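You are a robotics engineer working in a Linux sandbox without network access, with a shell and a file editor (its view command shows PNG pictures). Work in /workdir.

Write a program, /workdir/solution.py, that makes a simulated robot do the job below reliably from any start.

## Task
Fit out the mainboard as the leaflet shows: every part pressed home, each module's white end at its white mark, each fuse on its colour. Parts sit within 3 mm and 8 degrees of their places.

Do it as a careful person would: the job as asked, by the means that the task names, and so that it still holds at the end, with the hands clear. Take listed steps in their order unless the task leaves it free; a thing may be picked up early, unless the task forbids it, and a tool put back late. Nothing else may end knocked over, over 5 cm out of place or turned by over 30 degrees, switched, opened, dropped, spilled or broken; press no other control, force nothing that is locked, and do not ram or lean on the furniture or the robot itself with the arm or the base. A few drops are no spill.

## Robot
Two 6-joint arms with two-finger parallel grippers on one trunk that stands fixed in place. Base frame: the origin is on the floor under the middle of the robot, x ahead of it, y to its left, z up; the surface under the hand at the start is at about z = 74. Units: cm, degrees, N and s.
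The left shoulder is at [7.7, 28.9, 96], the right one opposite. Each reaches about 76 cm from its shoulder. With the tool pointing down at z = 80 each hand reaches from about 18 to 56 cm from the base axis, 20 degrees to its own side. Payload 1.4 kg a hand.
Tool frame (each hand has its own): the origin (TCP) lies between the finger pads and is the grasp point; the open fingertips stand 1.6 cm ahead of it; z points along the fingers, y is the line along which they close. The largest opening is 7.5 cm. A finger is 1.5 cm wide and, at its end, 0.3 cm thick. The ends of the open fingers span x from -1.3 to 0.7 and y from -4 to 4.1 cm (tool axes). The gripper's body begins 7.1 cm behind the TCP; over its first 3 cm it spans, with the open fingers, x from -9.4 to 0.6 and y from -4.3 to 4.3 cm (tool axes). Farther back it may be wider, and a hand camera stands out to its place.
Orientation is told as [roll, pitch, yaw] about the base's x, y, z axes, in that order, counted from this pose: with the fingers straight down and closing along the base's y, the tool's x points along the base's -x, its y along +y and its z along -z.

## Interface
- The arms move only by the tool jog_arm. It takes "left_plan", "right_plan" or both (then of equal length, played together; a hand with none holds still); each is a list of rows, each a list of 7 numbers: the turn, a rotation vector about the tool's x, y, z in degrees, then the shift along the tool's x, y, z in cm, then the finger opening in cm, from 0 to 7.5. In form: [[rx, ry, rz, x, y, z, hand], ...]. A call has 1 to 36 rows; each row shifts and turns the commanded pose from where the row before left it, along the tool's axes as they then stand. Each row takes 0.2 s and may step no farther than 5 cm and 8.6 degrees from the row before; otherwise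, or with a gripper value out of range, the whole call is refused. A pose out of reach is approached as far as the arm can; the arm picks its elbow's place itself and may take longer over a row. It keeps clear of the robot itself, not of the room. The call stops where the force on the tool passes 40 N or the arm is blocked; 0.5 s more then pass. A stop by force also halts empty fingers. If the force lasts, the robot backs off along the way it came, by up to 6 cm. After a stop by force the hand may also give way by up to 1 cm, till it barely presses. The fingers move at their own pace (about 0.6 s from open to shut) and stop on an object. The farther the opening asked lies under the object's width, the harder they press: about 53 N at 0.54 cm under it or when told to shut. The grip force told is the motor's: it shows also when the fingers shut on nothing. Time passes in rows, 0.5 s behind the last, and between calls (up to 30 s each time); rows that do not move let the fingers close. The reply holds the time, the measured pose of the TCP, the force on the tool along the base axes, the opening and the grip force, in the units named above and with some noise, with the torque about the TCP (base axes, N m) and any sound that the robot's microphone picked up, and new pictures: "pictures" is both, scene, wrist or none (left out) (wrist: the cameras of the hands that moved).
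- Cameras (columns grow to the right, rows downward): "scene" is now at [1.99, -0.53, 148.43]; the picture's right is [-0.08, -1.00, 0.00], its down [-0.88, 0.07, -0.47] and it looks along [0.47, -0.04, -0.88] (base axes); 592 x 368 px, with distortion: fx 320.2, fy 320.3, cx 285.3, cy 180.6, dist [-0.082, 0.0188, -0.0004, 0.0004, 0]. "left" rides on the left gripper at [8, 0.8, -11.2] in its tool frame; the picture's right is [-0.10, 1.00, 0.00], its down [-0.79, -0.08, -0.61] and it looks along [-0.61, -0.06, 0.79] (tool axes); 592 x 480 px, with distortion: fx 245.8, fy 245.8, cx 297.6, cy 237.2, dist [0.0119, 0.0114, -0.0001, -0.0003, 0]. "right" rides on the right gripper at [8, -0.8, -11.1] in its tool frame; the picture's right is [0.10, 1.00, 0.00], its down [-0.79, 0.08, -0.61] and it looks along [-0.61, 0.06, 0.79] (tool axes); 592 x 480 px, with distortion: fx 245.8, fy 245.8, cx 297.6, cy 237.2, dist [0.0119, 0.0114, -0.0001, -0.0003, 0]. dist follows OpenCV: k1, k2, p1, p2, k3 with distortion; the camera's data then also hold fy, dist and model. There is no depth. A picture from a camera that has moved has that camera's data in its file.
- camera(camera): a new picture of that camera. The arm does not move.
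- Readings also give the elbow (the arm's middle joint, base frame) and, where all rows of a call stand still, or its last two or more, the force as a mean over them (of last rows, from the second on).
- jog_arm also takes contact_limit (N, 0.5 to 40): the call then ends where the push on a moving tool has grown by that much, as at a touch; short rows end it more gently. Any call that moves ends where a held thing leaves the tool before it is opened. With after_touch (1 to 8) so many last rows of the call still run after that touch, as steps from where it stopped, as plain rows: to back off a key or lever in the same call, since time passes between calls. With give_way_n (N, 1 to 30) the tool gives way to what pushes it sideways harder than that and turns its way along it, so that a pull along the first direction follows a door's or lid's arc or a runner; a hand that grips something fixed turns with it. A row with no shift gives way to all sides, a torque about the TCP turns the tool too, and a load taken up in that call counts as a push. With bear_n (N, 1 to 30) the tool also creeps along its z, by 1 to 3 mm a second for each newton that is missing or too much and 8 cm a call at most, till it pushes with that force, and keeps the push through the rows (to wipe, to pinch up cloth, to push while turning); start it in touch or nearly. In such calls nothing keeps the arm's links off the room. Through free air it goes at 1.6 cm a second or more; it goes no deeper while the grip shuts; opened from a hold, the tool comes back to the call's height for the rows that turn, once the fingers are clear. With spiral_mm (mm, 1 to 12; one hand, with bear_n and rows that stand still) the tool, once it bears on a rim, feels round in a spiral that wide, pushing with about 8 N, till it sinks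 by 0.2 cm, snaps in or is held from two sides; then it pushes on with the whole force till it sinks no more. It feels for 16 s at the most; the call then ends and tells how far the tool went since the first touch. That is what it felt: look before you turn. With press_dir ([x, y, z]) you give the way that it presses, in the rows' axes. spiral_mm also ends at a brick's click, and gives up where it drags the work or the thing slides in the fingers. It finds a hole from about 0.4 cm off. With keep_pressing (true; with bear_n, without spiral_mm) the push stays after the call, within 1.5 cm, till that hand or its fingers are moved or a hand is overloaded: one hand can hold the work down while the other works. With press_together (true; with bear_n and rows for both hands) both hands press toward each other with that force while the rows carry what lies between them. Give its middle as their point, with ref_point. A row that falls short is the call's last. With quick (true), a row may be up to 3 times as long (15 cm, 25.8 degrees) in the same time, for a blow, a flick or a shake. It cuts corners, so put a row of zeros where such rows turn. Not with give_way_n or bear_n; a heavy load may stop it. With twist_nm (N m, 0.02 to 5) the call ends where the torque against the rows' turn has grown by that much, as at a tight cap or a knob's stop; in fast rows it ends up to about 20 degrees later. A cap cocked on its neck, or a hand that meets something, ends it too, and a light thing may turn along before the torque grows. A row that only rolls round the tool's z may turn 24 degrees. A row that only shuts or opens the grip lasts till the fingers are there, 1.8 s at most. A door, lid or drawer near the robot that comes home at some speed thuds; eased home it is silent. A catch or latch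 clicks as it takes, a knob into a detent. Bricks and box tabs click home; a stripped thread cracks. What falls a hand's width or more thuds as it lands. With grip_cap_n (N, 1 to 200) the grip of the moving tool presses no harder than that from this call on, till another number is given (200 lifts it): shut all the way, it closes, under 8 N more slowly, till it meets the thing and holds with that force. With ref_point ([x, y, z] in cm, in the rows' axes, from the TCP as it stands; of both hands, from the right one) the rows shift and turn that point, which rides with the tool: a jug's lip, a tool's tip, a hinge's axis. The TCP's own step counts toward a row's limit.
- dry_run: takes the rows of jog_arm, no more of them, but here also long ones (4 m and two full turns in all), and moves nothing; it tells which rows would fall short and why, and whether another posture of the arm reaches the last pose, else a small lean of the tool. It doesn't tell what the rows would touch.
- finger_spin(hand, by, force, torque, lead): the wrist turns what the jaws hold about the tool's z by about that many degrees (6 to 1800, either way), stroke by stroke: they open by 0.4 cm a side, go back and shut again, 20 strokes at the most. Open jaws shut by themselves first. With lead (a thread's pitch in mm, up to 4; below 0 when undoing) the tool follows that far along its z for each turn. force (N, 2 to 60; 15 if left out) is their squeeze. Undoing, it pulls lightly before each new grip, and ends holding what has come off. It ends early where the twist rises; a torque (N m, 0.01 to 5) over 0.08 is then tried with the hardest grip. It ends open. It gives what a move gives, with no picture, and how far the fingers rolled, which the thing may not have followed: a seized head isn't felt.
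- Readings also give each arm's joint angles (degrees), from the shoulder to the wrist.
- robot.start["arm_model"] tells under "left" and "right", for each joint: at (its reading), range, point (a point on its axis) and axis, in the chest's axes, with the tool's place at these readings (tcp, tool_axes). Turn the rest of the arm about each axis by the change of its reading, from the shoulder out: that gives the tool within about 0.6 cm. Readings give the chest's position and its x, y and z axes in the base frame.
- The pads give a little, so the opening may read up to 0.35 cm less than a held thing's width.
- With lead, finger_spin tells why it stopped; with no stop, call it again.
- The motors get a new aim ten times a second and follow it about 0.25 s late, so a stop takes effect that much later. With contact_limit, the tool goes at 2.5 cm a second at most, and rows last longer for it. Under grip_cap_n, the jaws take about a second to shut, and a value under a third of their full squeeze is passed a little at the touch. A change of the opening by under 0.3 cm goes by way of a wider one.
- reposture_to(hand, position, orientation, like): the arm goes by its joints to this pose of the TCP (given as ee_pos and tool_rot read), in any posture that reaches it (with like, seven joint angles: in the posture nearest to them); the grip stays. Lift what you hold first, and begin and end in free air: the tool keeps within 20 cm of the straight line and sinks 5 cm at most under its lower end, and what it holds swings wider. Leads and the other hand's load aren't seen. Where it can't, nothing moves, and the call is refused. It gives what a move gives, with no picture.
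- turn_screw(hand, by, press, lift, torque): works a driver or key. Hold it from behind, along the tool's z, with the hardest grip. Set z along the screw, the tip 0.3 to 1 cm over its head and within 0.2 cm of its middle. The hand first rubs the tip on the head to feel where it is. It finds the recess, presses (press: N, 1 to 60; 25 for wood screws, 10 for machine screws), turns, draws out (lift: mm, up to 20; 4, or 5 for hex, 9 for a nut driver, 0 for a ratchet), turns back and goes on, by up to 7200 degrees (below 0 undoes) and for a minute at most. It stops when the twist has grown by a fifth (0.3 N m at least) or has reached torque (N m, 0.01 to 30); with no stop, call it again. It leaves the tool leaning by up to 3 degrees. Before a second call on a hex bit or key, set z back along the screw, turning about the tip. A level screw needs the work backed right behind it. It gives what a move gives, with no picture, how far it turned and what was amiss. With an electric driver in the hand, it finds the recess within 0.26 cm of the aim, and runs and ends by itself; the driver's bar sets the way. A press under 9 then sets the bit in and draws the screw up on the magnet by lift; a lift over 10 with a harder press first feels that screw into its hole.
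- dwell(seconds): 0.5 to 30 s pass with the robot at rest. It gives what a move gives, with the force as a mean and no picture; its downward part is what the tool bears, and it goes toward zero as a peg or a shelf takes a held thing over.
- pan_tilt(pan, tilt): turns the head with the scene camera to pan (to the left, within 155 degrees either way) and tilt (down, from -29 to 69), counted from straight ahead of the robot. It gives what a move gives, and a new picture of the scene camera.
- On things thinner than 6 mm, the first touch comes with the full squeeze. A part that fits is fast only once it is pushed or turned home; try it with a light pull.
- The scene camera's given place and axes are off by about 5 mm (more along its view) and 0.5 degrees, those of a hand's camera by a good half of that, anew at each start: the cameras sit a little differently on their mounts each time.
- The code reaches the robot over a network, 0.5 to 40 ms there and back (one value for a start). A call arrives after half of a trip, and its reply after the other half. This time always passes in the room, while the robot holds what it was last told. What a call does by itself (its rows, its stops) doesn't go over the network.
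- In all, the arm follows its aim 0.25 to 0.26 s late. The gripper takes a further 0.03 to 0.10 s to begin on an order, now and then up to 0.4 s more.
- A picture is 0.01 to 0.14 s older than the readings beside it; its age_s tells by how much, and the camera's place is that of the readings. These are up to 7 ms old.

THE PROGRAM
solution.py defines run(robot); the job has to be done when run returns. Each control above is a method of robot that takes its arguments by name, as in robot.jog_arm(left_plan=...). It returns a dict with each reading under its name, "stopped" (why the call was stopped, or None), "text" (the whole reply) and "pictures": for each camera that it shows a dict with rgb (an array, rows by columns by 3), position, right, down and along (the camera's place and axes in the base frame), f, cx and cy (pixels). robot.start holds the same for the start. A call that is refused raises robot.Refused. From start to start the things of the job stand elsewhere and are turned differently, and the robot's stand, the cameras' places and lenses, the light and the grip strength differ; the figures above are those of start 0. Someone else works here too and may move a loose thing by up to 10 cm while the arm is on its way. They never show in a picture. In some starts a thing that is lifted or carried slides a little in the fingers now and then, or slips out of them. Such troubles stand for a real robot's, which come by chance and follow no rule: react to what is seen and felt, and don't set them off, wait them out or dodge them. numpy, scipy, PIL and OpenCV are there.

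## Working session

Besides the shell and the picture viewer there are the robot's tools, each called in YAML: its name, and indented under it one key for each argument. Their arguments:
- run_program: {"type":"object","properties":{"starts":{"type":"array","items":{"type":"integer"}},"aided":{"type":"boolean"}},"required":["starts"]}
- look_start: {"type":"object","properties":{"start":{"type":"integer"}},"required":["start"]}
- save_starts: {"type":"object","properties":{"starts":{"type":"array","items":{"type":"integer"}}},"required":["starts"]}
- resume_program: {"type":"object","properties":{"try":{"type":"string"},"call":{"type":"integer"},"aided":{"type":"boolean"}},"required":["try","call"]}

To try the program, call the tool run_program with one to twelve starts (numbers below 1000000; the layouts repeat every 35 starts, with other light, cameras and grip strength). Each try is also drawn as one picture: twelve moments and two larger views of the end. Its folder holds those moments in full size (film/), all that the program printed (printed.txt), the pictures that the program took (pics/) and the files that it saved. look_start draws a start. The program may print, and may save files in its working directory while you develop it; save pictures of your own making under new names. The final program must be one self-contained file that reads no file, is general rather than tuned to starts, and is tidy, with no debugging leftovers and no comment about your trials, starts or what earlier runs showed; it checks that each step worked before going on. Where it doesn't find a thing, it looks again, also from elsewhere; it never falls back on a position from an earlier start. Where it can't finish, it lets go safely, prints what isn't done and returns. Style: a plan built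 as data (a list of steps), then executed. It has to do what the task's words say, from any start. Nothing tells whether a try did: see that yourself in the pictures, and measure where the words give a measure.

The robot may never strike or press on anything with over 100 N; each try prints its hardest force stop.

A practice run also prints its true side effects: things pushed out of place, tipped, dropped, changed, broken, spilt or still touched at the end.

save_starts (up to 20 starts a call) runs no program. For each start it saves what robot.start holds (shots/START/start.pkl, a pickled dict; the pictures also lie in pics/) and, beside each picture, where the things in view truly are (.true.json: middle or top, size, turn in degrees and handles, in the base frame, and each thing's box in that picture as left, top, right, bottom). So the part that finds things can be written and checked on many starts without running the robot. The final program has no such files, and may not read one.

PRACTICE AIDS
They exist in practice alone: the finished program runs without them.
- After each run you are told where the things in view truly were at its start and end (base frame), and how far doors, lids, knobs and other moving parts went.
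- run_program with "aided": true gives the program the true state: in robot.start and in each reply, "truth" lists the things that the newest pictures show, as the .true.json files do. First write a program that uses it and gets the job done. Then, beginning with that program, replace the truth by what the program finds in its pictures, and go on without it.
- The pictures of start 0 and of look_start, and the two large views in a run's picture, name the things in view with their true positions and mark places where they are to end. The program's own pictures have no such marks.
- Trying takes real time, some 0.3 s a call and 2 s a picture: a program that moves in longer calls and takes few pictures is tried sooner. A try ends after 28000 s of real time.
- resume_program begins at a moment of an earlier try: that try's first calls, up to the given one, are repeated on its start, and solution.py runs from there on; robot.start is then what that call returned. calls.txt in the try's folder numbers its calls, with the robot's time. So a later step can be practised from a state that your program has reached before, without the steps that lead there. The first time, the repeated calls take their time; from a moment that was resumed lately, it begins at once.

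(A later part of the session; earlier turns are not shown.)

```bash
cd /workdir; cat src/s3_vision.py
```

```text
# --------------------------------------------------------------------------------------- vision

def tint(rgb):
    """Colours as two log ratios and a log brightness, scaled by how much each varies on one surface."""
    red, green, blue = np.moveaxis(np.log(np.asarray(rgb, float) + 10), -1, 0)
    return np.stack([(red - green) / 0.085, (blue - green) / 0.11, (red + green + blue) / 3 / 0.22], -1)


def likeness_table():
    """For every colour of a 64-step cube, how well each paint explains it, in shade or in glare."""
    cube = tint(np.stack(np.meshgrid(*[np.arange(2, 256, 4)] * 3, indexing="ij"), -1)).astype("f4")
    table = np.zeros((*cube.shape[:3], len(COLOURS)), "f4")
    for name, paint in PAINT.items():
        glares = (0, 25) if name in ("table", "white") else (0, 10, 22) if name in ("black", "finger") else (0, 12, 28, 50, 80)
        shades = (0.6, 0.8, 1.0, 1.3) if name == "white" else (0.3, 0.42, 0.56, 0.75, 1.0, 1.3)
        looks = tint([np.minimum(COLOURS[paint] * shade + glare * shade ** 0.5, 255) for shade in shades for glare in glares])
        distance = np.min([((cube - look.astype("f4")) ** 2).sum(-1) for look in looks], 0)
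        table[..., paint] = 1 / (1 + (distance / 4) ** 2)
    return table


LIKENESS = likeness_table()


def plainness(rays):
    return (-unit(rays)[..., 2] / 0.25 - 2).clip(0, 1) * (22 / norm(rays)).clip(0, 1.2) ** 2


class View:
    """A picture without its lens distortion and colour cast, and where it was taken from."""

    def __init__(self, picture, pose, hand=()):
        self.pose, self.own_hand = pose, [(shape, inverse(pose) @ its_pose) for shape, its_pose in hand]
        self.f, self.centre = picture["f"], np.array([picture["cx"], picture["cy"]])
        self.size = np.array(picture["rgb"].shape[1::-1])
        lens = np.array([[self.f, 0, picture["cx"]], [0, picture.get("fy", self.f), picture["cy"]], [0, 0, 1]])
        ideal = np.array([[self.f, 0, picture["cx"]], [0, self.f, picture["cy"]], [0, 0, 1]])
        maps = cv2.initUndistortRectifyMap(lens, np.array(picture.get("dist", [0] * 5), float), None, ideal,
                                           tuple(self.size), cv2.CV_32FC1)
        self.rgb = cv2.remap(picture["rgb"].astype("f4"), *maps, cv2.INTER_CUBIC, None, cv2.BORDER_REPLICATE)
        self.covered = self.mask([corners for shape, its_pose in hand for corners in carry(its_pose, shape.corners)], 3)
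        self.covered |= ~self.holds(np.dstack(maps), 0)
        self.balance()

    def hide_shelf(self):
        pixels = np.moveaxis(np.indices(self.size), 0, -1)
        for height in SHELF_Z:
            self.covered |= self.on_level(pixels, min(height, self.eye[2] - 0.1))[..., 0].T < SHELF_EDGE + 0.3

    def balance(self):
        """Scale the colours so that the bare table, the warmest of the wide pale surfaces, has its usual one."""
        pixels = np.moveaxis(np.indices(self.size)[:, ::4, ::4], 0, -1)
        below = (norm(self.on_level(pixels, TABLE)[..., :2] - [45, 0]) < 45).T
        colours = self.rgb[::4, ::4][below & ~self.covered[::4, ::4]]
        red, green, blue = colours.T
        woody = colours[(red > 0.98 * green) & (red < 1.4 * green) & (blue < 0.87 * red) & (blue > 0.48 * green) & (green > 55)]
        if len(woody) > 200:
            warmth = np.log(woody[:, 0] / woody[:, 2])
            wood = np.median(woody[abs(warmth - np.percentile(warmth, 75)) < 0.08], 0)
            self.rgb *= (COLOURS[PAINT["table"]] / wood).astype("f4")

    @property
    def hand(self):
        return [(shape, self.pose @ pose) for shape, pose in self.own_hand]

    @property
    def eye(self):
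        return self.pose[:3, 3]

    def project(self, points):
        local = (np.asarray(points, float) - self.eye) @ self.pose[:3, :3]
        return self.centre + self.f * local[..., :2] / np.maximum(local[..., 2:], 0.2), local[..., 2]

    def outline(self, points):
        return cv2.convexHull(self.project(points)[0].round().astype("i4"))

    def rays(self, pixels):
        flat = (np.asarray(pixels, float) - self.centre) / self.f
        return np.concatenate([flat, np.ones_like(flat[..., :1])], -1) @ self.pose[:3, :3].T

    def on_level(self, pixels, height):
        """Where the rays of some pixels come down to a height."""
        rays = self.rays(pixels)
        return self.eye + rays * (height - self.eye[2]) / np.minimum(rays[..., 2:], -1e-3)

    def merit(self, points):
        """How well points show: 1 from 22 cm and steeply above, less from farther and flatter."""
        return plainness(points - self.eye) * self.sees(points, 12)

    def holds(self, pixels, margin=4):
        return ((pixels > margin) & (pixels < self.size - 1 - margin)).all(-1)

    def sees(self, points, margin=4):
        """Whether points are in the picture and not behind the hand."""
        pixels, depth = self.project(points)
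        return self.holds(pixels, margin) & (depth > 2) & ~self.read_off(self.covered, pixels)

    def read_off(self, image, pixels):
        return image[tuple(np.moveaxis(np.clip(pixels, 0, self.size - 1).astype(int), -1, 0)[::-1])]

    def mask(self, solids, margin):
        """Where some convex solids appear, widened by so many pixels."""
        mask = np.zeros(self.rgb.shape[:2], "u1")
        for corners in solids:
            if self.project(corners)[1].max() > 1:
                cv2.fillConvexPoly(mask, self.outline(corners), 1)
        return cv2.dilate(mask, cv2.getStructuringElement(cv2.MORPH_ELLIPSE, (2 * margin + 1,) * 2)) > 0

    @cached_property
    def bare(self):
        """Where the picture shows the table's wood."""
        red, green, blue = np.log(cv2.GaussianBlur(self.rgb, (0, 0), 1).clip(0) + 10).transpose(2, 0, 1)
        woody = (abs(red - blue - 0.43) < 0.2) & (abs(red - green - 0.34 * (red - blue)) < 0.06) & (green > np.log(80))
        _, labels, stats, _ = cv2.connectedComponentsWithStats(cv2.morphologyEx(woody.astype("u1"), cv2.MORPH_OPEN, np.ones((3, 3))))
        return (labels > 0) & (stats[labels, cv2.CC_STAT_AREA] > 300)

    def shows_table(self, points, things):
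        """Whether the rays through points end on the bare table or on one of some known things."""
        known = self.bare | self.mask([corners for shape, pose in things for corners in carry(pose, shape.corners)], 5)
        return self.sees(points) & self.read_off(known, self.project(points)[0])

    def blobs(self, hues, things, height):
        """The hue, the middle at a height, and the area of each coloured patch that no known thing accounts for."""
        likeness = LIKENESS[tuple(np.moveaxis(np.clip(self.rgb // 4, 0, 63).astype(int), -1, 0))]
        plain = np.maximum(likeness[..., PAINT["table"]], 0.4)
        for paint in {paint for shape, _ in things for paint in shape.paints}:
            solids = [corners for shape, pose in things for corners in carry(pose, shape.corners[shape.paints == paint])]
            plain = np.maximum(plain, self.mask(solids, 3) * likeness[..., paint] * 1.3)
        for hue in hues:
            odd = likeness[..., [PAINT[paint] for paint in hue]].max(-1) > plain
            odd = cv2.morphologyEx((odd & ~self.covered).astype("u1"), cv2.MORPH_OPEN, np.ones((2, 2)))
            _, _, stats, middles = cv2.connectedComponentsWithStats(cv2.morphologyEx(odd, cv2.MORPH_CLOSE, np.ones((7, 7))))
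            spots = self.on_level(middles[1:], height)
            areas = stats[1:, cv2.CC_STAT_AREA] * (self.project(spots)[1] / self.f) ** 2 / norm(self.rays(middles[1:]))
            yield from ((hue, spot, area) for spot, area in zip(spots, areas))

    def likeness(self, pixels):
        """How well each paint explains the colours at a grid of pixels; nothing where they are hidden."""
        grid = np.asarray(pixels, "f4")
        rgb = cv2.remap(self.rgb, grid, None, cv2.INTER_LINEAR)
        shown = cv2.remap((~self.covered).astype("u1"), grid, None, cv2.INTER_NEAREST)
        return LIKENESS[tuple(np.moveaxis(np.clip(rgb // 4, 0, 63).astype(int), -1, 0))] * shown[..., None]


def cast(things, eye, rays):
    """Like Shape.cast for a list of (shape, pose); what hits none of them sees the table."""
    reach, paint = np.full(len(rays), np.inf), np.full(len(rays), PAINT["table"])
    for shape, pose in things:
        its_reach, its_paint = shape.cast(carry(inverse(pose), eye), rays @ pose[:3, :3])
        paint = np.where(its_reach < reach, its_paint, paint)
        reach = np.minimum(reach, its_reach)
    return reach, paint


@dataclass
class Edges:
    """Where a picture shows the edges of a model, measured across each edge in pixels."""
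    index: np.ndarray
    offset: np.ndarray
    weight: np.ndarray
    slopes: np.ndarray  # the offset that each part of a twist of the model, and a blur bias, explains


def find_edges(view, shape, pose, others, search):
    """Look up to `search` pixels to either side of each visible edge for its change of colour."""
    things, eye = [(shape, pose), *others, *view.hand], view.eye
    points = carry(pose, shape.edge_points)
    pixels, depth = view.project(points)
    index = np.flatnonzero(view.holds(pixels) & (depth > 2))
    index = index[cast(things, eye, points[index] - eye)[0] > 1 - 0.01 / depth[index]]
    rays = points[index] - eye
    across = np.cross(unit(rays), shape.edge_ways[index] @ pose[:3, :3].T)
    aside = unit(across) * depth[index, None] / view.f
    sides = cast(things, eye, np.vstack([rays + k * aside for k in (-1.2, -0.5, -0.03, 0.03, 0.5, 1.2)]))[1].reshape(6, -1)
    keep = (sides[0] == sides[1]) & (sides[2] != sides[3]) & (sides[4] == sides[5]) & (sides[0] != sides[5])
    keep &= (sides != PAINT["pin"]).all(0) & (norm(across) > 0.3)
    index, across, sides = index[keep], unit(across[keep]), sides[:, keep]
    if not len(index):
        return Edges(index, np.zeros(0), np.zeros(0), np.zeros((0, 7)))
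    gradient = (across @ view.pose[:3, :3])[:, :2]
    normal = unit(gradient)
    steps = np.arange(-search - 1.5, search + 1.51, 0.5)
    profile = 0
    for along in (-0.8, 0, 0.8):
        grid = (pixels[index] + along * normal[:, ::-1] * [1, -1])[:, None] + steps[:, None] * normal[:, None]
        profile = profile + cv2.remap(view.rgb, grid.astype("f4"), None, cv2.INTER_CUBIC, None, cv2.BORDER_REPLICATE) / 3
    expected = unit(COLOURS[sides[5]] - COLOURS[sides[0]])
    change = profile[:, 4:] - profile[:, :-4]
    response = (change * expected[:, None]).sum(2)
    inner, steps = response[:, 1:-1], steps[3:-3]
    peaks = (inner >= response[:, :-2]) & (inner > response[:, 2:]) & (inner > 6)
    merit = peaks * np.abs(inner) ** 1.5 / (norm(change)[:, 1:-1] + 1e-6) * np.exp(-0.5 * (steps / search) ** 2)
    best, rows = merit.argmax(1), np.arange(len(index))
    before, peak, after = (response[rows, best + k] for k in range(3))
    found = merit.max(1) > 0
    offset = found * (steps[best] + 0.25 * (before - after) / np.minimum(before - 2 * peak + after, -1e-6))
    push = across @ pose[:3, :3] * (view.f / depth[index] / norm(gradient))[:, None]
    lever = np.radians(np.cross(shape.edge_points[index] - shape.middle, push))
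    return Edges(index, offset, found * np.clip(peak / 30, 0, 1), np.c_[push, lever, expected.sum(1) / 3 ** 0.5])


@dataclass
class Fit:
    pose: np.ndarray
    share: float  # of the edge points in sight, the share that lies on an edge of the picture
    count: int
    shifts: np.ndarray  # how far from the pose each view has the shape


def fit(shape, pose, views, others=(), slack=None, searches=(4, 3, 2, 2), shifts=None):
    """Move a shape until its edges lie on those in the views.

    `slack` is the covariance (or the six deviations) of a twist about the shape's middle, along
    the base's axes, by which it may plausibly move.  Views that disagree a little on where things
    are each get a shift of their own, starting from the given `shifts`.
    """
    slack = np.array([2, 2, 2, 10, 10, 10.0]) if slack is None else np.asarray(slack, float)
    slack = np.diag(slack ** 2) if slack.ndim == 1 else slack
    centre, drift = frame(shape.middle), 1e-4 if shifts is None else 0.25
    expected, shifts = pose @ centre, np.zeros((len(views), 3)) if shifts is None else shifts
    for search in searches:
        found = [find_edges(view, shape, shifted(pose, shift), others, search) for view, shift in zip(views, shifts)]
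        offset, weight, slopes = (np.concatenate([getattr(e, k) for e in found]) for k in ("offset", "weight", "slopes"))
        slopes = np.c_[slopes, block_diag(*[e.slopes[:, :3] @ pose[:3, :3].T for e in found])]
        axes = np.kron(np.eye(2), pose[:3, :3])
        prior = block_diag(axes.T @ np.linalg.inv(slack) @ axes, 1 / 0.2 ** 2, np.eye(shifts.size) / drift ** 2)
        pull = prior @ np.r_[twist_between(pose @ centre, expected) @ axes, 0, -shifts.ravel()]
        step = np.zeros(len(prior))
        for scale in np.maximum(search / np.array([1.5, 2, 3, 4, 5, 6, 6]), 0.4):
            trust = weight / (1 + ((offset - slopes @ step) / scale) ** 2) / (1.5 * scale) ** 2
            step = np.linalg.solve(slopes.T @ (slopes * trust[:, None]) + prior, slopes.T @ (trust * offset) + pull)
        pose, shifts = pose @ centre @ nudge(step) @ inverse(centre), shifts + step[7:].reshape(-1, 3)
    good = (weight > 0) & (np.abs(offset - slopes @ step) < 0.7)
    return Fit(pose, good.sum() / max(len(good), 1), good.sum(), shifts)


class Patch:
    """A piece of a view, on a coarse grid, in which poses of shapes are tried out by their colours."""

    def __init__(self, view, points, reach, others=(), cells=34):
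        self.view = view
        pixels, depth = view.project(points)
        low, high = np.maximum(pixels.min(0), -40), np.minimum(pixels.max(0), view.size + 40)
        self.stride = max(0.8, np.sqrt(np.prod(np.maximum(high - low, 8))) / cells)
        self.margin = int(np.ceil(reach * view.f / max(depth.mean(), 5) / self.stride))
        counts = np.maximum((high - low) // self.stride, 2) + 2 * self.margin + 1
        grid = low + self.stride * (np.stack(np.meshgrid(*map(np.arange, counts)), -1) - self.margin)
        self.inner = (slice(self.margin, -self.margin),) * 2
        self.rays = view.rays(grid[self.inner])
        self.likeness = view.likeness(grid)
        self.shown = (self.likeness.sum(2) > 0).astype("f4")
        reach, behind = cast(others, view.eye, view.rays(grid).reshape(-1, 3))
        plain = np.take_along_axis(self.likeness, behind.reshape(*grid.shape[:2], 1), 2)[..., 0]
        self.plain = np.maximum(plain, self.likeness[..., PAINT["table"]])

    def paints(self, shape, pose):
        return cast([(shape, pose)], self.view.eye, self.rays.reshape(-1, 3))[1].reshape(self.rays.shape[:2])

    def slide(self, shape, pose, weights=None):
        """Slide a pose sideways to where it best explains the patch; give its merit and the new pose."""
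        paints = self.paints(shape, pose)
        merit = np.zeros((2 * self.margin + 1,) * 2, "f4")
        for paint in set(np.unique(paints)) - {PAINT["table"], PAINT["pin"]}:
            gain = (self.likeness[..., paint] - self.plain) * (weights or {}).get(paint, 1)
            merit += cv2.matchTemplate(gain, (paints == paint).astype("f4"), cv2.TM_CCORR)
        _, best, _, where = cv2.minMaxLoc(merit)
        middle = carry(pose, shape.middle)
        pixel = self.view.project(middle)[0] + (np.array(where) - self.margin) * self.stride
        return best * self.stride ** 2, shifted(pose, self.view.on_level(pixel, middle[2]) - middle)

    def agreement(self, shape, pose, hue):
        """From 0 to 1: how well each of a pose's paints matches the patch, with none of its hue left over around it."""
        paints = self.paints(shape, pose)
        likeness, plain, shown = self.likeness[self.inner], self.plain[self.inner], self.shown[self.inner]
        body = (paints != PAINT["table"]) & (paints != PAINT["pin"])
        matched = np.take_along_axis(likeness, paints[..., None], 2)[..., 0]
        areas, sums = (np.bincount(paints[body], values[body], len(PAINT)) for values in (shown, matched))
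        weights = np.sqrt(areas) * np.where(np.arange(len(PAINT)) == PAINT["white"], 1.5, 1)
        match = np.exp(weights @ np.log(0.05 + sums / (areas + 1e-6)) / (weights.sum() + 1e-6))
        width = max(2, round(0.22 * np.sqrt(body.sum())))
        ring = cv2.dilate(body.astype("u1"), np.ones((2 * width + 1,) * 2)) > cv2.dilate(body.astype("u1"), np.ones((3, 3)))
        spill = (ring * np.clip(likeness[..., PAINT[hue]] - plain, 0, 1)).sum()
        return match * areas.sum() / (areas.sum() + 2.5 * spill + 0.5 * (body * (1 - shown)).sum() + 1)


def foot(shape, pose):
    return carry(pose, shape.points)[:, 2].min()


def upright(pose):
    return pose[2, 2] > 0.97


def spun(pose, shape, angle):
    """A pose turned about the vertical through the shape's middle."""
    middle = carry(pose, shape.middle)
    return frame(middle, turn(Z * angle)) @ frame(-middle) @ pose


def locate_board(view, pose, reach, angles=(0,), others=()):
    """Fit the board in a view from a guess that may be `reach` cm off."""
    accents = {PAINT[name]: 4 for name in ("green", "blue", "yellow", "red", "white")}
    patch = Patch(view, carry(pose, BOARD.points), reach, cells=110)
    _, pose = max((patch.slide(BOARD, spun(pose, BOARD, angle), accents) for angle in angles), key=lambda m: m[0])
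    slack = [2, 2, 1, 4, 4, 5] if view.own_hand else [2, 2, 0.3, 0.3, 0.3, 6]
    return fit(BOARD, pose, [view], others, slack, (10, 8, 6, 4, 3, 2, 2) if view.own_hand else (4, 3, 2, 2))


@dataclass(eq=False)
class Part:
    kind: Kind
    pose: np.ndarray
    quality: float = 1.0
    awry: bool = False  # whether it may lie otherwise than upright on the table

    @property
    def middle(self):
        return carry(self.pose, self.kind.shape.middle)

    @property
    def thing(self):
        return self.kind.shape, self.pose


def lookalikes(kind, pose):
    """The poses in which a part is as good as in a given one."""
    return [pose] if kind.keyed else [pose, pose @ kind.reversal]


def around(shape, pose, margin):
    """The corners of a box that holds a shape with some margin."""
    return carry(pose, shape.middle + (shape.high - shape.low + 2 * margin) * (CUBE - 0.5))


def judge(view, kind, pose, others=()):
    """From 0 to 1: how well a part at a pose agrees with a view in its edges and in its colours."""
    edges = find_edges(view, kind.shape, pose, others, 2)
    good = ((edges.weight > 0) & (abs(edges.offset) < 0.8)).sum()
    colours = Patch(view, around(kind.shape, pose, 0.5), 0.01, others, 44).agreement(kind.shape, pose, kind.hue)
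    return float(np.sqrt(colours * good / max(len(edges.index), 18)))


def attitudes(kind, toppled, leaning):
    """Poses over the origin in which a part may be found, on the bare table or leaning on something."""
    if kind in FUSES.values():
        toppled = True
    elif not toppled:
        leaning = False
    rests = RESTS[kind] if toppled else RESTS[kind][:1]
    rests = [rest for rest in rests if kind.keyed or rest[2, 0] + rest[2, 1] > -1e-3]
    if leaning:
        rests += [frame(rotation=turn(24 * turn(Z * angle)[0])) @ rest for angle in range(0, 360, 60) for rest in rests]
        rests += [np.eye(4)] if kind in FUSES.values() else []
    return [frame(-Z * foot(kind.shape, rest), turn(Z * angle)) @ rest for rest in rests
            for angle in range(0, 180 if not kind.keyed and abs(rest[2, 2]) > 0.99 else 360, 15)]


def identify(views, spot, guesses, others, leaning, reach=1.3):
    """The part that best explains what some views, the best one first, show within reach of a spot; or None.

    The guesses are pairs of a kind and a pose over the origin, which stands for the spot.
    """
    def tried_out(kind, pose):
        pose = fit(kind.shape, pose, views[:1], others, slack, (4, 3, 2)).pose
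        return Part(kind, pose, judge(views[0], kind, pose, others))

    half = max(kind.shape.radius for kind, _ in guesses) + 0.2
    patch = Patch(views[0], spot + (CUBE - [0.5, 0.5, 0]) * [1.7 * half, 1.7 * half, 2.2], reach, others)
    ranked = sorted(((*patch.slide(kind.shape, shifted(pose, spot), {PAINT["white"]: 2}), kind) for kind, pose in guesses),
                    key=lambda guess: -guess[0])
    slack, tried, parts = [0.6, 0.6, 0.6, 12, 12, 12] if leaning else [0.6, 0.6, 0.15, 1, 1, 10], [], []
    for merit, pose, kind in ranked:
        if merit <= 0.65 * max(ranked[0][0], 0) or len(tried) == (14 if leaning else 7):
            break
        if not any(kind is other and norm(turn_of(inverse(pose) @ its_pose)) < 20 for other, its_pose in tried):
            tried.append((kind, pose))
            parts.append(tried_out(kind, pose))
    parts.sort(key=lambda part: -part.quality)
    parts = [part for part in parts[:4] if part.quality > 0.8 * parts[0].quality]
    parts += [tried_out(part.kind, part.pose @ part.kind.reversal) for part in parts[:1] if part.kind.keyed]
    if len(views) > 1:
        parts = [triangulate(views, part, others, slack) for part in parts]
    LAST['options'] = [(round(p.quality, 2), np.round(turn_of(p.pose)).tolist()) for p in parts]  #D
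    return max(parts, key=lambda part: part.quality + 0.04 * upright(part.pose), default=None)


def triangulate(views, part, others, slack):
    """Fit a part that was found in one view to several."""
    shape = part.kind.shape
    places = np.array([carry(Patch(view, around(shape, part.pose, 0.2), 1.2, others).slide(shape, part.pose)[1], shape.middle)
                       for view in views])
    rays = unit(places - [view.eye for view in views])
    across = np.eye(3) - rays[:, :, None] * rays[:, None]
    misses = across @ (places - part.middle)[..., None]
    move = np.linalg.solve(across.sum(0) + np.diag(0.25 / np.array(slack[:3])) ** 2, misses.sum(0))[:, 0]
    found = fit(shape, shifted(part.pose, move), views, others, slack, (3, 3, 2, 2), misses[..., 0] - across @ move)
    qualities = [judge(view, part.kind, shifted(found.pose, shift), others) for view, shift in zip(views, found.shifts)]
    return Part(part.kind, found.pose, np.mean(sorted(qualities)[-max(2, len(views) - 1):]))
```

```bash
cd /workdir; cat src/s4_arm.py src/s5_plan.py
```

```text
# ----------------------------------------------------------------------------------------- arms

JOINTS = [0, 1, 3, 4, 5, 6]
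SQUARE = np.array([0, 0, 90, 90, 90, 0.0])  # the posture in which every joint lies along a base axis
WIDEST = 7.5


class Trouble(Exception):
    """Something did not go as planned."""


class Stopped(Trouble):
    """A move ended early."""


class Linkage:
    """An arm's geometry: a turret, three joints in one upright plane, and two more at the wrist."""

    def __init__(self, model, chest):
        self.at, self.limits = np.array(model["at"])[JOINTS], np.array(model["range"])[JOINTS]
        self.points = carry(chest, np.array(model["point"])[JOINTS])
        self.axes = unit(np.array(model["axis"])[JOINTS]) @ chest[:3, :3].T
        self.end = chest @ frame(model["tcp"], squared_up(np.array(model["tool_axes"]).T))
        (self.points, self.axes, self.end), self.at = self.chain(SQUARE), SQUARE
        self.wrist = np.r_[self.points[5, :2], self.points[4, 2]]

    def chain(self, angles):
        """Each joint's point and axis, and the tool's pose."""
        pose, points, axes = np.eye(4), [], []
        for point, axis, change in zip(self.points, self.axes, angles - self.at):
            points.append(carry(pose, point))
            axes.append(pose[:3, :3] @ axis)
            pose = pose @ frame(point, turn(axis * change)) @ frame(-point)
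        return np.array(points), np.array(axes), pose @ self.end

    def solve(self, poses):
        """The joint angles for one tool pose or a stack of them; the arm is stretched for one too far."""
        def flat(vector):
            return vector[0] + 1j * vector[2]

        rotation = poses[..., :3, :3] @ self.end[:3, :3].T
        out = poses[..., :3, 3] + rotation @ (self.wrist - self.end[:3, 3]) - self.points[0]
        heading = np.arctan2(out[..., 1], out[..., 0])
        cos, sin = np.cos(heading), np.sin(heading)
        pitch = np.arctan2(cos * rotation[..., 0, 2] + sin * rotation[..., 1, 2], rotation[..., 2, 2])
        side = cos[..., None] * rotation[..., 1, :] - sin[..., None] * rotation[..., 0, :]
        roll, spin = -np.arcsin(np.clip(side[..., 2], -1, 1)), np.arctan2(side[..., 0], side[..., 1])
        upper, fore = flat(self.points[2] - self.points[1]), flat(self.points[3] - self.points[2])
        span = (norm(out[..., :2]) + 1j * out[..., 2] + flat(self.points[0] - self.points[1])
                + flat(self.points[3] - self.wrist) * np.exp(-1j * pitch))
        fold = (abs(span) ** 2 - abs(upper) ** 2 - abs(fore) ** 2) / (2 * abs(upper * fore))
        elbow = np.angle(fore / upper) + np.arccos(np.clip(fold, -1, 1))
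        shoulder = np.angle((upper + fore * np.exp(-1j * elbow)) / span)
        signs = np.sign((self.axes * [Z, Y, Y, Y, X, Z]).sum(1))
        return SQUARE + signs * np.degrees(np.stack([heading, shoulder, elbow, pitch - shoulder - elbow, roll, spin], -1))


def camera_pose(picture):
    return frame(picture["position"], squared_up(np.array([picture["right"], picture["down"], picture["along"]]).T))


def between(a, b, shift, angle):
    """Evenly spaced poses from just after a up to b, at most `shift` cm and `angle` degrees apart."""
    twist = twist_between(a, b)
    count = int(max(norm(twist[:3]) / shift, norm(twist[3:]) / angle)) + 1
    return [frame(a[:3, 3] + twist[:3] * k / count, turn(twist[3:] * k / count) @ a[:3, :3]) for k in range(1, count + 1)]


class Arm:
    """One arm.  Poses given to it and told by it are true ones: its readings are corrected by `errors`."""

    # Six joint offsets, the wrist's sag per 10 cm of overhang, and a twist between flange and fingers.
    USUAL_ERRORS = np.array([0, 0, 0, 0, 0, 0, 0.7, 0, 0, 0, 0, 0, 0])
    ERROR_SPREAD = np.array([3, 3, 3, 3, 3, 3, 0.3, 0.1, 0.1, 0.1, 0.3, 0.3, 0.3])
    STIFFNESS = np.array([80, 80, 80, 12, 12, 12.0])  # of the joints, in N m a radian

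    def __init__(self, robot, side):
        self.robot, self.side, start = robot, side, robot.start
        self.linkage = Linkage(start["arm_model"][side], frame(start["chest position"], np.array(start["chest axes"]).T))
        self.errors, self.opening, self.outward = self.USUAL_ERRORS, WIDEST, Y * (1 if side == "left" else -1)
        self.note(start)
        self.rebase()
        self.mount = self.given_mount = inverse(self.read) @ camera_pose(start["pictures"][side])

    def note(self, reply):
        rotation = Rotation.from_euler("xyz", reply[f"{self.side}_tool_rot"], degrees=True).as_matrix()
        self.read = frame(reply[f"{self.side}_ee_pos"], rotation @ TOOL_DOWN)
        self.gap, self.lift = reply[f"{self.side}_finger_gap"], reply[f"{self.side}_ft_force"][2]

    @property
    def tool(self):
        return self.corrected(self.read, self.errors)

    def corrected(self, read, errors):
        """The true pose of the tool for a pose as it is read."""
        angles = self.linkage.solve(read)
        points, axes, ideal = self.linkage.chain(angles)
        overhang = np.cross(carry(ideal, (-3, 0, -9)) - points[3], -Z) @ axes[3] / 10
        true = self.linkage.chain(angles + errors[:6] + np.eye(6)[3] * errors[6] * overhang)[2]
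        return true @ inverse(ideal) @ read @ nudge(errors[7:])

    def angles(self, poses):
        """The joint readings, near enough, at true poses."""
        return self.linkage.solve(poses) - self.errors[:6]

    def as_read(self, pose):
        """The reading at which the tool has a true pose."""
        read = self.linkage.chain(self.angles(pose))[2]
        for _ in range(2):
            read = pose @ inverse(self.corrected(read, self.errors)) @ read
        return read

    def ease(self, poses):
        """About how many degrees the arm keeps from its joints' limits, full stretch and the trunk."""
        angles, limits = self.angles(poses), self.linkage.limits
        room = np.minimum(angles - limits[:, 0], limits[:, 1] - angles).min(-1)
        rear = (poses @ np.array([[9, -4.4, -4.4], [0, 0, 0], [-12, -17, -24], [1, 1, 1]]))[..., :2, :]
        trunk = np.hypot(rear[..., 0, :], np.maximum(abs(rear[..., 1, :]) - 30, 0)).min(-1)
        return np.minimum.reduce([room - 6, (angles[..., 2] - 28) / 2, (trunk - 10) * 3])

    def follow(self, path, rest=0):
        """Lead the commanded pose through poses that are given as read."""
        steps = [inverse(a) @ b for a, b in zip([self.aim, *path], path)] + [np.eye(4)] * rest
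        rows = [[*map(float, turn_of(step)), *map(float, step[:3, 3]), float(self.opening)] for step in steps]
        for first in range(0, len(rows), 36):
            reply = self.robot.jog_arm(**{f"{self.side}_plan": rows[first:first + 36]}, pictures="none")
            self.note(reply)
            if reply["stopped"]:
                self.rebase()
                raise Stopped(reply["stopped"])
        self.aim = [self.aim, *path][-1]

    def rebase(self):
        """In free air: count further moves from where the tool has got to, which makes up for its lag."""
        self.aim = self.slack_aim = self.read

    def lead(self, poses, pace):
        """The path that takes off any push and then joins true poses by straight lines, `pace` cm a row."""
        path = [] if self.aim is self.slack_aim else between(self.aim, self.slack_aim, 3, 7)
        for pose in poses:
            path += between(self.slack_aim, read := self.as_read(pose), pace, 8)
            self.slack_aim = read
        return path

    def move(self, *poses, pace=1.5, rest=0):
        self.follow(self.lead(poses, pace), rest)
        self.slack_aim = self.aim
        lag = twist_between(self.aim, self.read)
        if norm(lag[:3]) > 2.2 or norm(lag[3:]) > 7:
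            self.rebase()
            raise Stopped(f"the {self.side} hand fell short")

    def wound(self, point, force):
        """The aim that winds the soft joints up so that a point of the blocked tool pushes with a force."""
        angles = self.linkage.solve(self.slack_aim)
        points, axes, tool = self.linkage.chain(angles)
        torques = np.cross(axes, carry(tool, point) - points) @ force / 100
        return self.linkage.chain(angles + np.degrees(torques / self.STIFFNESS))[2] @ inverse(tool) @ self.slack_aim

    def press(self, pose, point, forces, rise=0.0, stir=0.0, twist=0.0):
        """Come down on a pose from `rise` cm above and push a point of the tool down with each force in turn.

        Meanwhile the aim circles by `stir` cm and swings about the upright by `twist` degrees.
        """
        if rise:
            path = self.lead([shifted(pose, Z * rise)], 2)
            self.aim, start = self.slack_aim, self.aim
            path, self.aim = path + self.lead([pose], 0.4), start
        else:
            path, self.slack_aim = [], self.as_read(pose)
        for k, force in enumerate(forces):
            phase, fade = k * np.pi / 3, min(1, (len(forces) - 1 - k) / 3)
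            aim = self.wound(point, -Z * force)
            centre = frame(carry(aim, point))
            aim = centre @ nudge(fade * np.array([stir * np.cos(phase), stir * np.sin(phase), 0, 0, 0, twist * np.sin(1.5 * phase)])) @ inverse(centre) @ aim
            path += between([self.aim, *path][-1], aim, 4, 8)
        self.follow(path, rest=1)

    def set_opening(self, opening):
        self.opening = float(np.clip(opening, 0, WIDEST))
        self.follow([], rest=1)

    def route(self, pose):
        """The true poses by which evenly turning joints would take the tool to a pose."""
        first, last = self.angles(self.tool), self.angles(pose)
        shares = np.linspace(0, 1, int(abs(last - first).max() / 3) + 2)
        return [self.linkage.chain(first + share * (last - first) + self.errors[:6])[2] for share in shares]

    def picture(self):
        picture = self.robot.camera(camera=self.side)["pictures"][self.side]
        self.read = camera_pose(picture) @ inverse(self.given_mount)
        return picture

    def look(self):
        return self.view(self.picture(), self.read)

    def view(self, picture, read):
        tool = self.corrected(read, self.errors)
        view = View(picture, tool @ self.mount, [(fingers(self.gap), tool), (PALM, tool)])
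        view.hide_shelf()
        return view

    def find_fingers(self, pictures):
        """Correct the camera's place on the hand by where it sees the wide open fingers."""
        shape = fingers(WIDEST)
        near_tips = shape.edge_points[:, 2] > -4
        shape.edge_points, shape.edge_ways = shape.edge_points[near_tips], shape.edge_ways[near_tips]
        views = [View(picture, self.mount) for picture in pictures]
        found = fit(shape, np.eye(4), views, slack=[0.3, 0.3, 0.3, 0.15, 0.15, 0.15], searches=(7, 5, 3, 2, 2))
        self.mount = inverse(found.pose) @ self.mount
        self.field = View(pictures[0], self.mount, [(fingers(WIDEST), np.eye(4)), (PALM, np.eye(4))])


def calibrate(arms, rough, sightings):
    """Fit the arms' errors, and the board's pose from a rough one, to a list of sightings of the board.

    A sighting holds the arm, its reading and the board's pose in its camera's frame.
    """
    count = len(Arm.USUAL_ERRORS)

    def board_pose(values):
        return frame(values[:3], turn(Z * values[3]))

    def misfit(values):
        errors = dict(zip(arms, values[4:].reshape(-1, count)))
        terms = [(values[:4] - guess[:4]) / [1, 1, 0.2, 0.6]]
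        terms += [(errors[arm] - Arm.USUAL_ERRORS) / Arm.ERROR_SPREAD for arm in arms]
        for arm, read, seen in sightings:
            board = arm.corrected(read, errors[arm]) @ arm.mount @ seen
            terms.append(twist_between(board, board_pose(values)) / ([0.12] * 3 + [0.25] * 3))
        return np.concatenate(terms)

    guess = np.r_[rough[:3, 3], turn_of(rough)[2], np.concatenate([arm.errors for arm in arms])]
    values = least_squares(misfit, guess, loss="soft_l1", ftol=1e-5).x
    for arm, errors in zip(arms, values[4:].reshape(-1, count)):
        arm.errors = errors
    return board_pose(values)


# ------------------------------------------------------------------------------------- planning

class Ground:
    """How high things stand over the table, on a grid, for checking where the hand has room."""

    CORNER, CELL, CELLS = np.array([0.0, -62.0]), 0.1, (900, 1240)
    MARGINS = (0.1, 0.3, 0.6, 1.0, 1.6)

    def __init__(self, things, clutter=None):
        heights = np.full(self.CELLS, -1000, "f4")
        for corners in sorted((c for shape, pose in things for c in carry(pose, shape.corners)), key=lambda c: c[:, 2].max()):
            cv2.fillConvexPoly(heights, cv2.convexHull(self.cells(corners)[:, ::-1].copy()), float(corners[:, 2].max()))
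        if clutter is not None:
            heights = np.maximum(heights, cv2.resize(clutter, self.CELLS[::-1], interpolation=cv2.INTER_NEAREST))
        self.tops, layers = heights, []
        for step in range(1, round(self.MARGINS[-1] / self.CELL) + 1):
            heights = cv2.dilate(heights, cv2.getStructuringElement((cv2.MORPH_RECT, cv2.MORPH_CROSS)[step % 2], (3, 3)))
            layers += [heights + margin for margin in self.MARGINS if round(margin / self.CELL) == step]
        self.layers = np.array(layers)

    def cells(self, points):
        return np.clip((points[..., :2] - self.CORNER) / self.CELL + 0.5, 0, np.array(self.CELLS) - 1).astype("i4")

    def close_to(self, spot):
        """Whether anything stands within the widest margin of a spot."""
        return self.layers[-1][tuple(self.cells(spot))] > TABLE

    def floor(self, points):
        """The height over each point at which the hand can pass freely."""
        least = np.where(points[..., 0] < SHELF_EDGE + 2.8, SHELF_Z[1] + 2.2, TABLE + 3.5)
        return np.maximum(self.layers[-1][tuple(np.moveaxis(self.cells(points), -1, 0))], least)

    def level(self, spot):
        """The middling height of the surface around a spot."""
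        row, column = self.cells(spot)
        return max(TABLE, float(np.median(self.tops[max(row - 8, 0):row + 9, max(column - 8, 0):column + 9])))

    def room(self, points):
        """For each set of points, how many of the margins all of them keep."""
        rows, columns = np.moveaxis(self.cells(points), -1, 0)
        return sum((points[..., 2] > layer[rows, columns]).all(-1).astype(int) for layer in self.layers)


def pointing(yaw, tilt, roll=0):
    """The tool's orientation; a tilt below zero lowers the camera and sends the fingers away from it."""
    return turn(Z * yaw) @ turn(Y * tilt) @ turn(X * roll) @ TOOL_DOWN


def hand_points(opening):
    return np.vstack([fingers(opening, pitch=0.45).edge_points, fingers(opening).points, HAND.edge_points, HAND.points])


def above(tool, height):
    """A tool pose raised by some height and drawn out from under the shelf."""
    points = carry(shifted(tool, Z * height), hand_points(4))
    return shifted(tool, Z * height + X * max(0, SHELF_EDGE + 4 - points[points[:, 2] < SHELF_Z[1] + 3, 0].min(initial=99)))


def awkwardness(tools, opening, arms, ground):
    """For each arm and each of a stack of tool poses: how awkward it is; infinite where it can't be."""
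    costs, ease = np.full((len(arms), len(tools)), np.inf), np.array([arm.ease(tools) for arm in arms])
    reached = ease.max(0) > 0
    tools, ease = tools[reached], ease[:, reached]
    points = carry_all(tools, hand_points(opening))
    shelf = np.hypot((points[..., 0] - SHELF_EDGE).clip(0), points[..., 2] - points[..., 2].clip(*SHELF_Z)).min(1)
    crowding = np.array([np.inf, 3, 1, 0.4, 0.1, 0])[ground.room(points)] + np.where(shelf > 1.3, 3 * (3.3 - shelf).clip(0), np.inf)
    crowding += 3 * (TABLE + 1 - carry_all(tools, HAND.points)[..., 2].min(1)).clip(0)
    lean = np.degrees(np.arccos(np.clip(-tools[:, 2, 2], -1, 1)))
    cost = crowding + (lean / 45) ** 2 + 6 * abs(tools[:, 2, 1]) + 1.5 * np.exp(-np.maximum(ease, 0) / 4)
    costs[:, reached] = np.where(ease > 0, cost, np.inf)
    return costs


def natural(tools):
    """Whether the fingers close about level and come from above."""
    tilt = np.degrees(np.arctan2(tools[..., 2, 0], -tools[..., 2, 2]))
    return (abs(tools[..., 2, 1]) < 0.42) & (tilt > -49.5) & (tilt < 43.5)


class Holds:
    """All the ways to take a kind of part: across its x or its y, from every side in steps of 6 degrees."""

    def __init__(self, kind):
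        self.kind, tools, self.axes = kind, [], []
        for yaw, tilt in itertools.product((0, 90, 180, 270), range(-180, 180, 6)):
            tool = frame(kind.grip, pointing(yaw, tilt)) @ frame(-Z)
            for rest in RESTS[kind]:
                if natural(rest @ tool):
                    short = (kind.lowest if upright(rest) else 0.02) - carry(rest @ tool, FINGERTIPS)[:, 2].min()
                    tool = shifted(tool, rest[2, :3] * (short if upright(rest) else max(short, 0)))
            if kind in FUSES.values() and abs(tilt) < 50:
                tool = shifted(tool, Z * max(0, kind.lowest - carry(tool, FINGERTIPS)[:, 2].min()))
            tools.append(tool)
            self.axes.append(1 - yaw // 90 % 2)
        self.tools, self.axes = np.array(tools), np.array(self.axes)

    def costs(self, poses, arms, ground, play):
        """How awkward each hold is for each arm at each pose of the part, with the fingers `play` cm off it."""
        tools = np.asarray(poses)[:, None] @ self.tools
        costs = np.full((len(poses), len(arms), len(self.tools)), np.inf)
        for axis in (0, 1):
            where = np.nonzero(natural(tools) & (self.axes == axis))
            costs[where[0], :, where[1]] = awkwardness(tools[where], self.kind.widths[axis] + 2 * play, arms, ground).T
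        return costs

    def like(self, hold):
        """From 0 to 1: how nearly each hold comes from the same side as a given one."""
        return np.exp((self.tools[:, :3, :3] * self.tools[hold, :3, :3]).sum((1, 2)) * 8 - 24)


@dataclass(frozen=True)
class Style:
    """A way to come at a part.  A skew grip is by its corners, and good only for moving it elsewhere."""
    play: float  # how far each open finger stands off it
    skew: float
    cost: float

    def aim(self, part):
        """The pose for which the hold is taken."""
        pivot = carry(part.pose, part.kind.grip)
        return frame(pivot, turn(Z * self.skew)) @ frame(-pivot) @ part.pose

    def clearance(self, kind):
        return self.play + 0.5 * abs(np.sin(np.radians(self.skew))) * (kind.shape.high - kind.shape.low).max()


@dataclass
class Move:
    arm: Arm
    hold: int
    style: Style
    stop: np.ndarray  # where to set the part down for another grip; None if it goes straight in
    seat: np.ndarray


HOLDS = {kind: Holds(kind) for kind in KINDS}
STYLES = [Style(0.8, 0, 0), Style(0.5, 0, 1.2), Style(0.28, 0, 3),
          *[Style(0.5, side * skew, 2 + skew / 12) for skew in (12, 25, 40, 55) for side in (-1, 1)]]
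RELEASE_PLAY, REGRIP_COST = 0.35, 2.5


def stopovers(rests, spots):
    return np.reshape([frame((*spot, TABLE), turn(Z * yaw)) @ rest for spot in spots for yaw in range(0, 360, 20) for rest in rests], (-1, 4, 4))


def plan_move(part, seat, arms, ground, spots, penalties):
    """The next move of a part toward its seat, or None; `penalties` adds to the cost of each arm and hold."""
    kind, holds, seats = part.kind, HOLDS[part.kind], lookalikes(part.kind, seat)
    takes = np.array([holds.costs([style.aim(part)], arms, ground, style.clearance(kind))[0] + style.cost + penalties
                      for style in STYLES])
    plug_in = holds.costs([shifted(pose, Z * 0.3) for pose in seats], arms, ground, RELEASE_PLAY)
    plug_in += 6.0 * (holds.tools[:, 2, 0] < -0.5) if kind in FUSES.values() else 1.0 * (holds.axes == 0)
    finish, doubt = plug_in.min(0), 5 * (not upright(part.pose) and ground.close_to(part.middle))
    direct = takes + finish + np.reshape([np.inf if style.skew else doubt for style in STYLES], (-1, 1, 1))
    by_stop = np.full_like(direct, np.inf)
    if spots and direct.min() > takes.min() + finish.min() + REGRIP_COST:
        alike = max(RESTS[kind], key=lambda rest: rest[2, :3] @ part.pose[2, :3])
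        stops = stopovers([alike] if upright(alike) or kind in FUSES.values() and abs(alike[2, 1]) > 0.9 else RESTS[kind], spots)
        handle = holds.costs(stops, arms, ground, STYLES[0].play) + penalties
        for _ in range(4):
            onward = handle + (handle + finish).min((1, 2))[:, None, None] + REGRIP_COST
            finish = np.minimum(finish, onward.min(0))
        by_stop = takes + onward.min(0)
    costs = np.minimum(direct, by_stop)
    style, side, hold = best = np.unravel_index(costs.argmin(), costs.shape)
    P('plan', kind.name, 'cost', costs[best], 'take', takes[best])  #D
    if np.isinf(costs[best]):
        return None
    stop = stops[onward[:, side, hold].argmin()] if by_stop[best] < direct[best] else None
    return Move(arms[side], hold, STYLES[style], stop, seats[plug_in[:, side, hold].argmin()])
```

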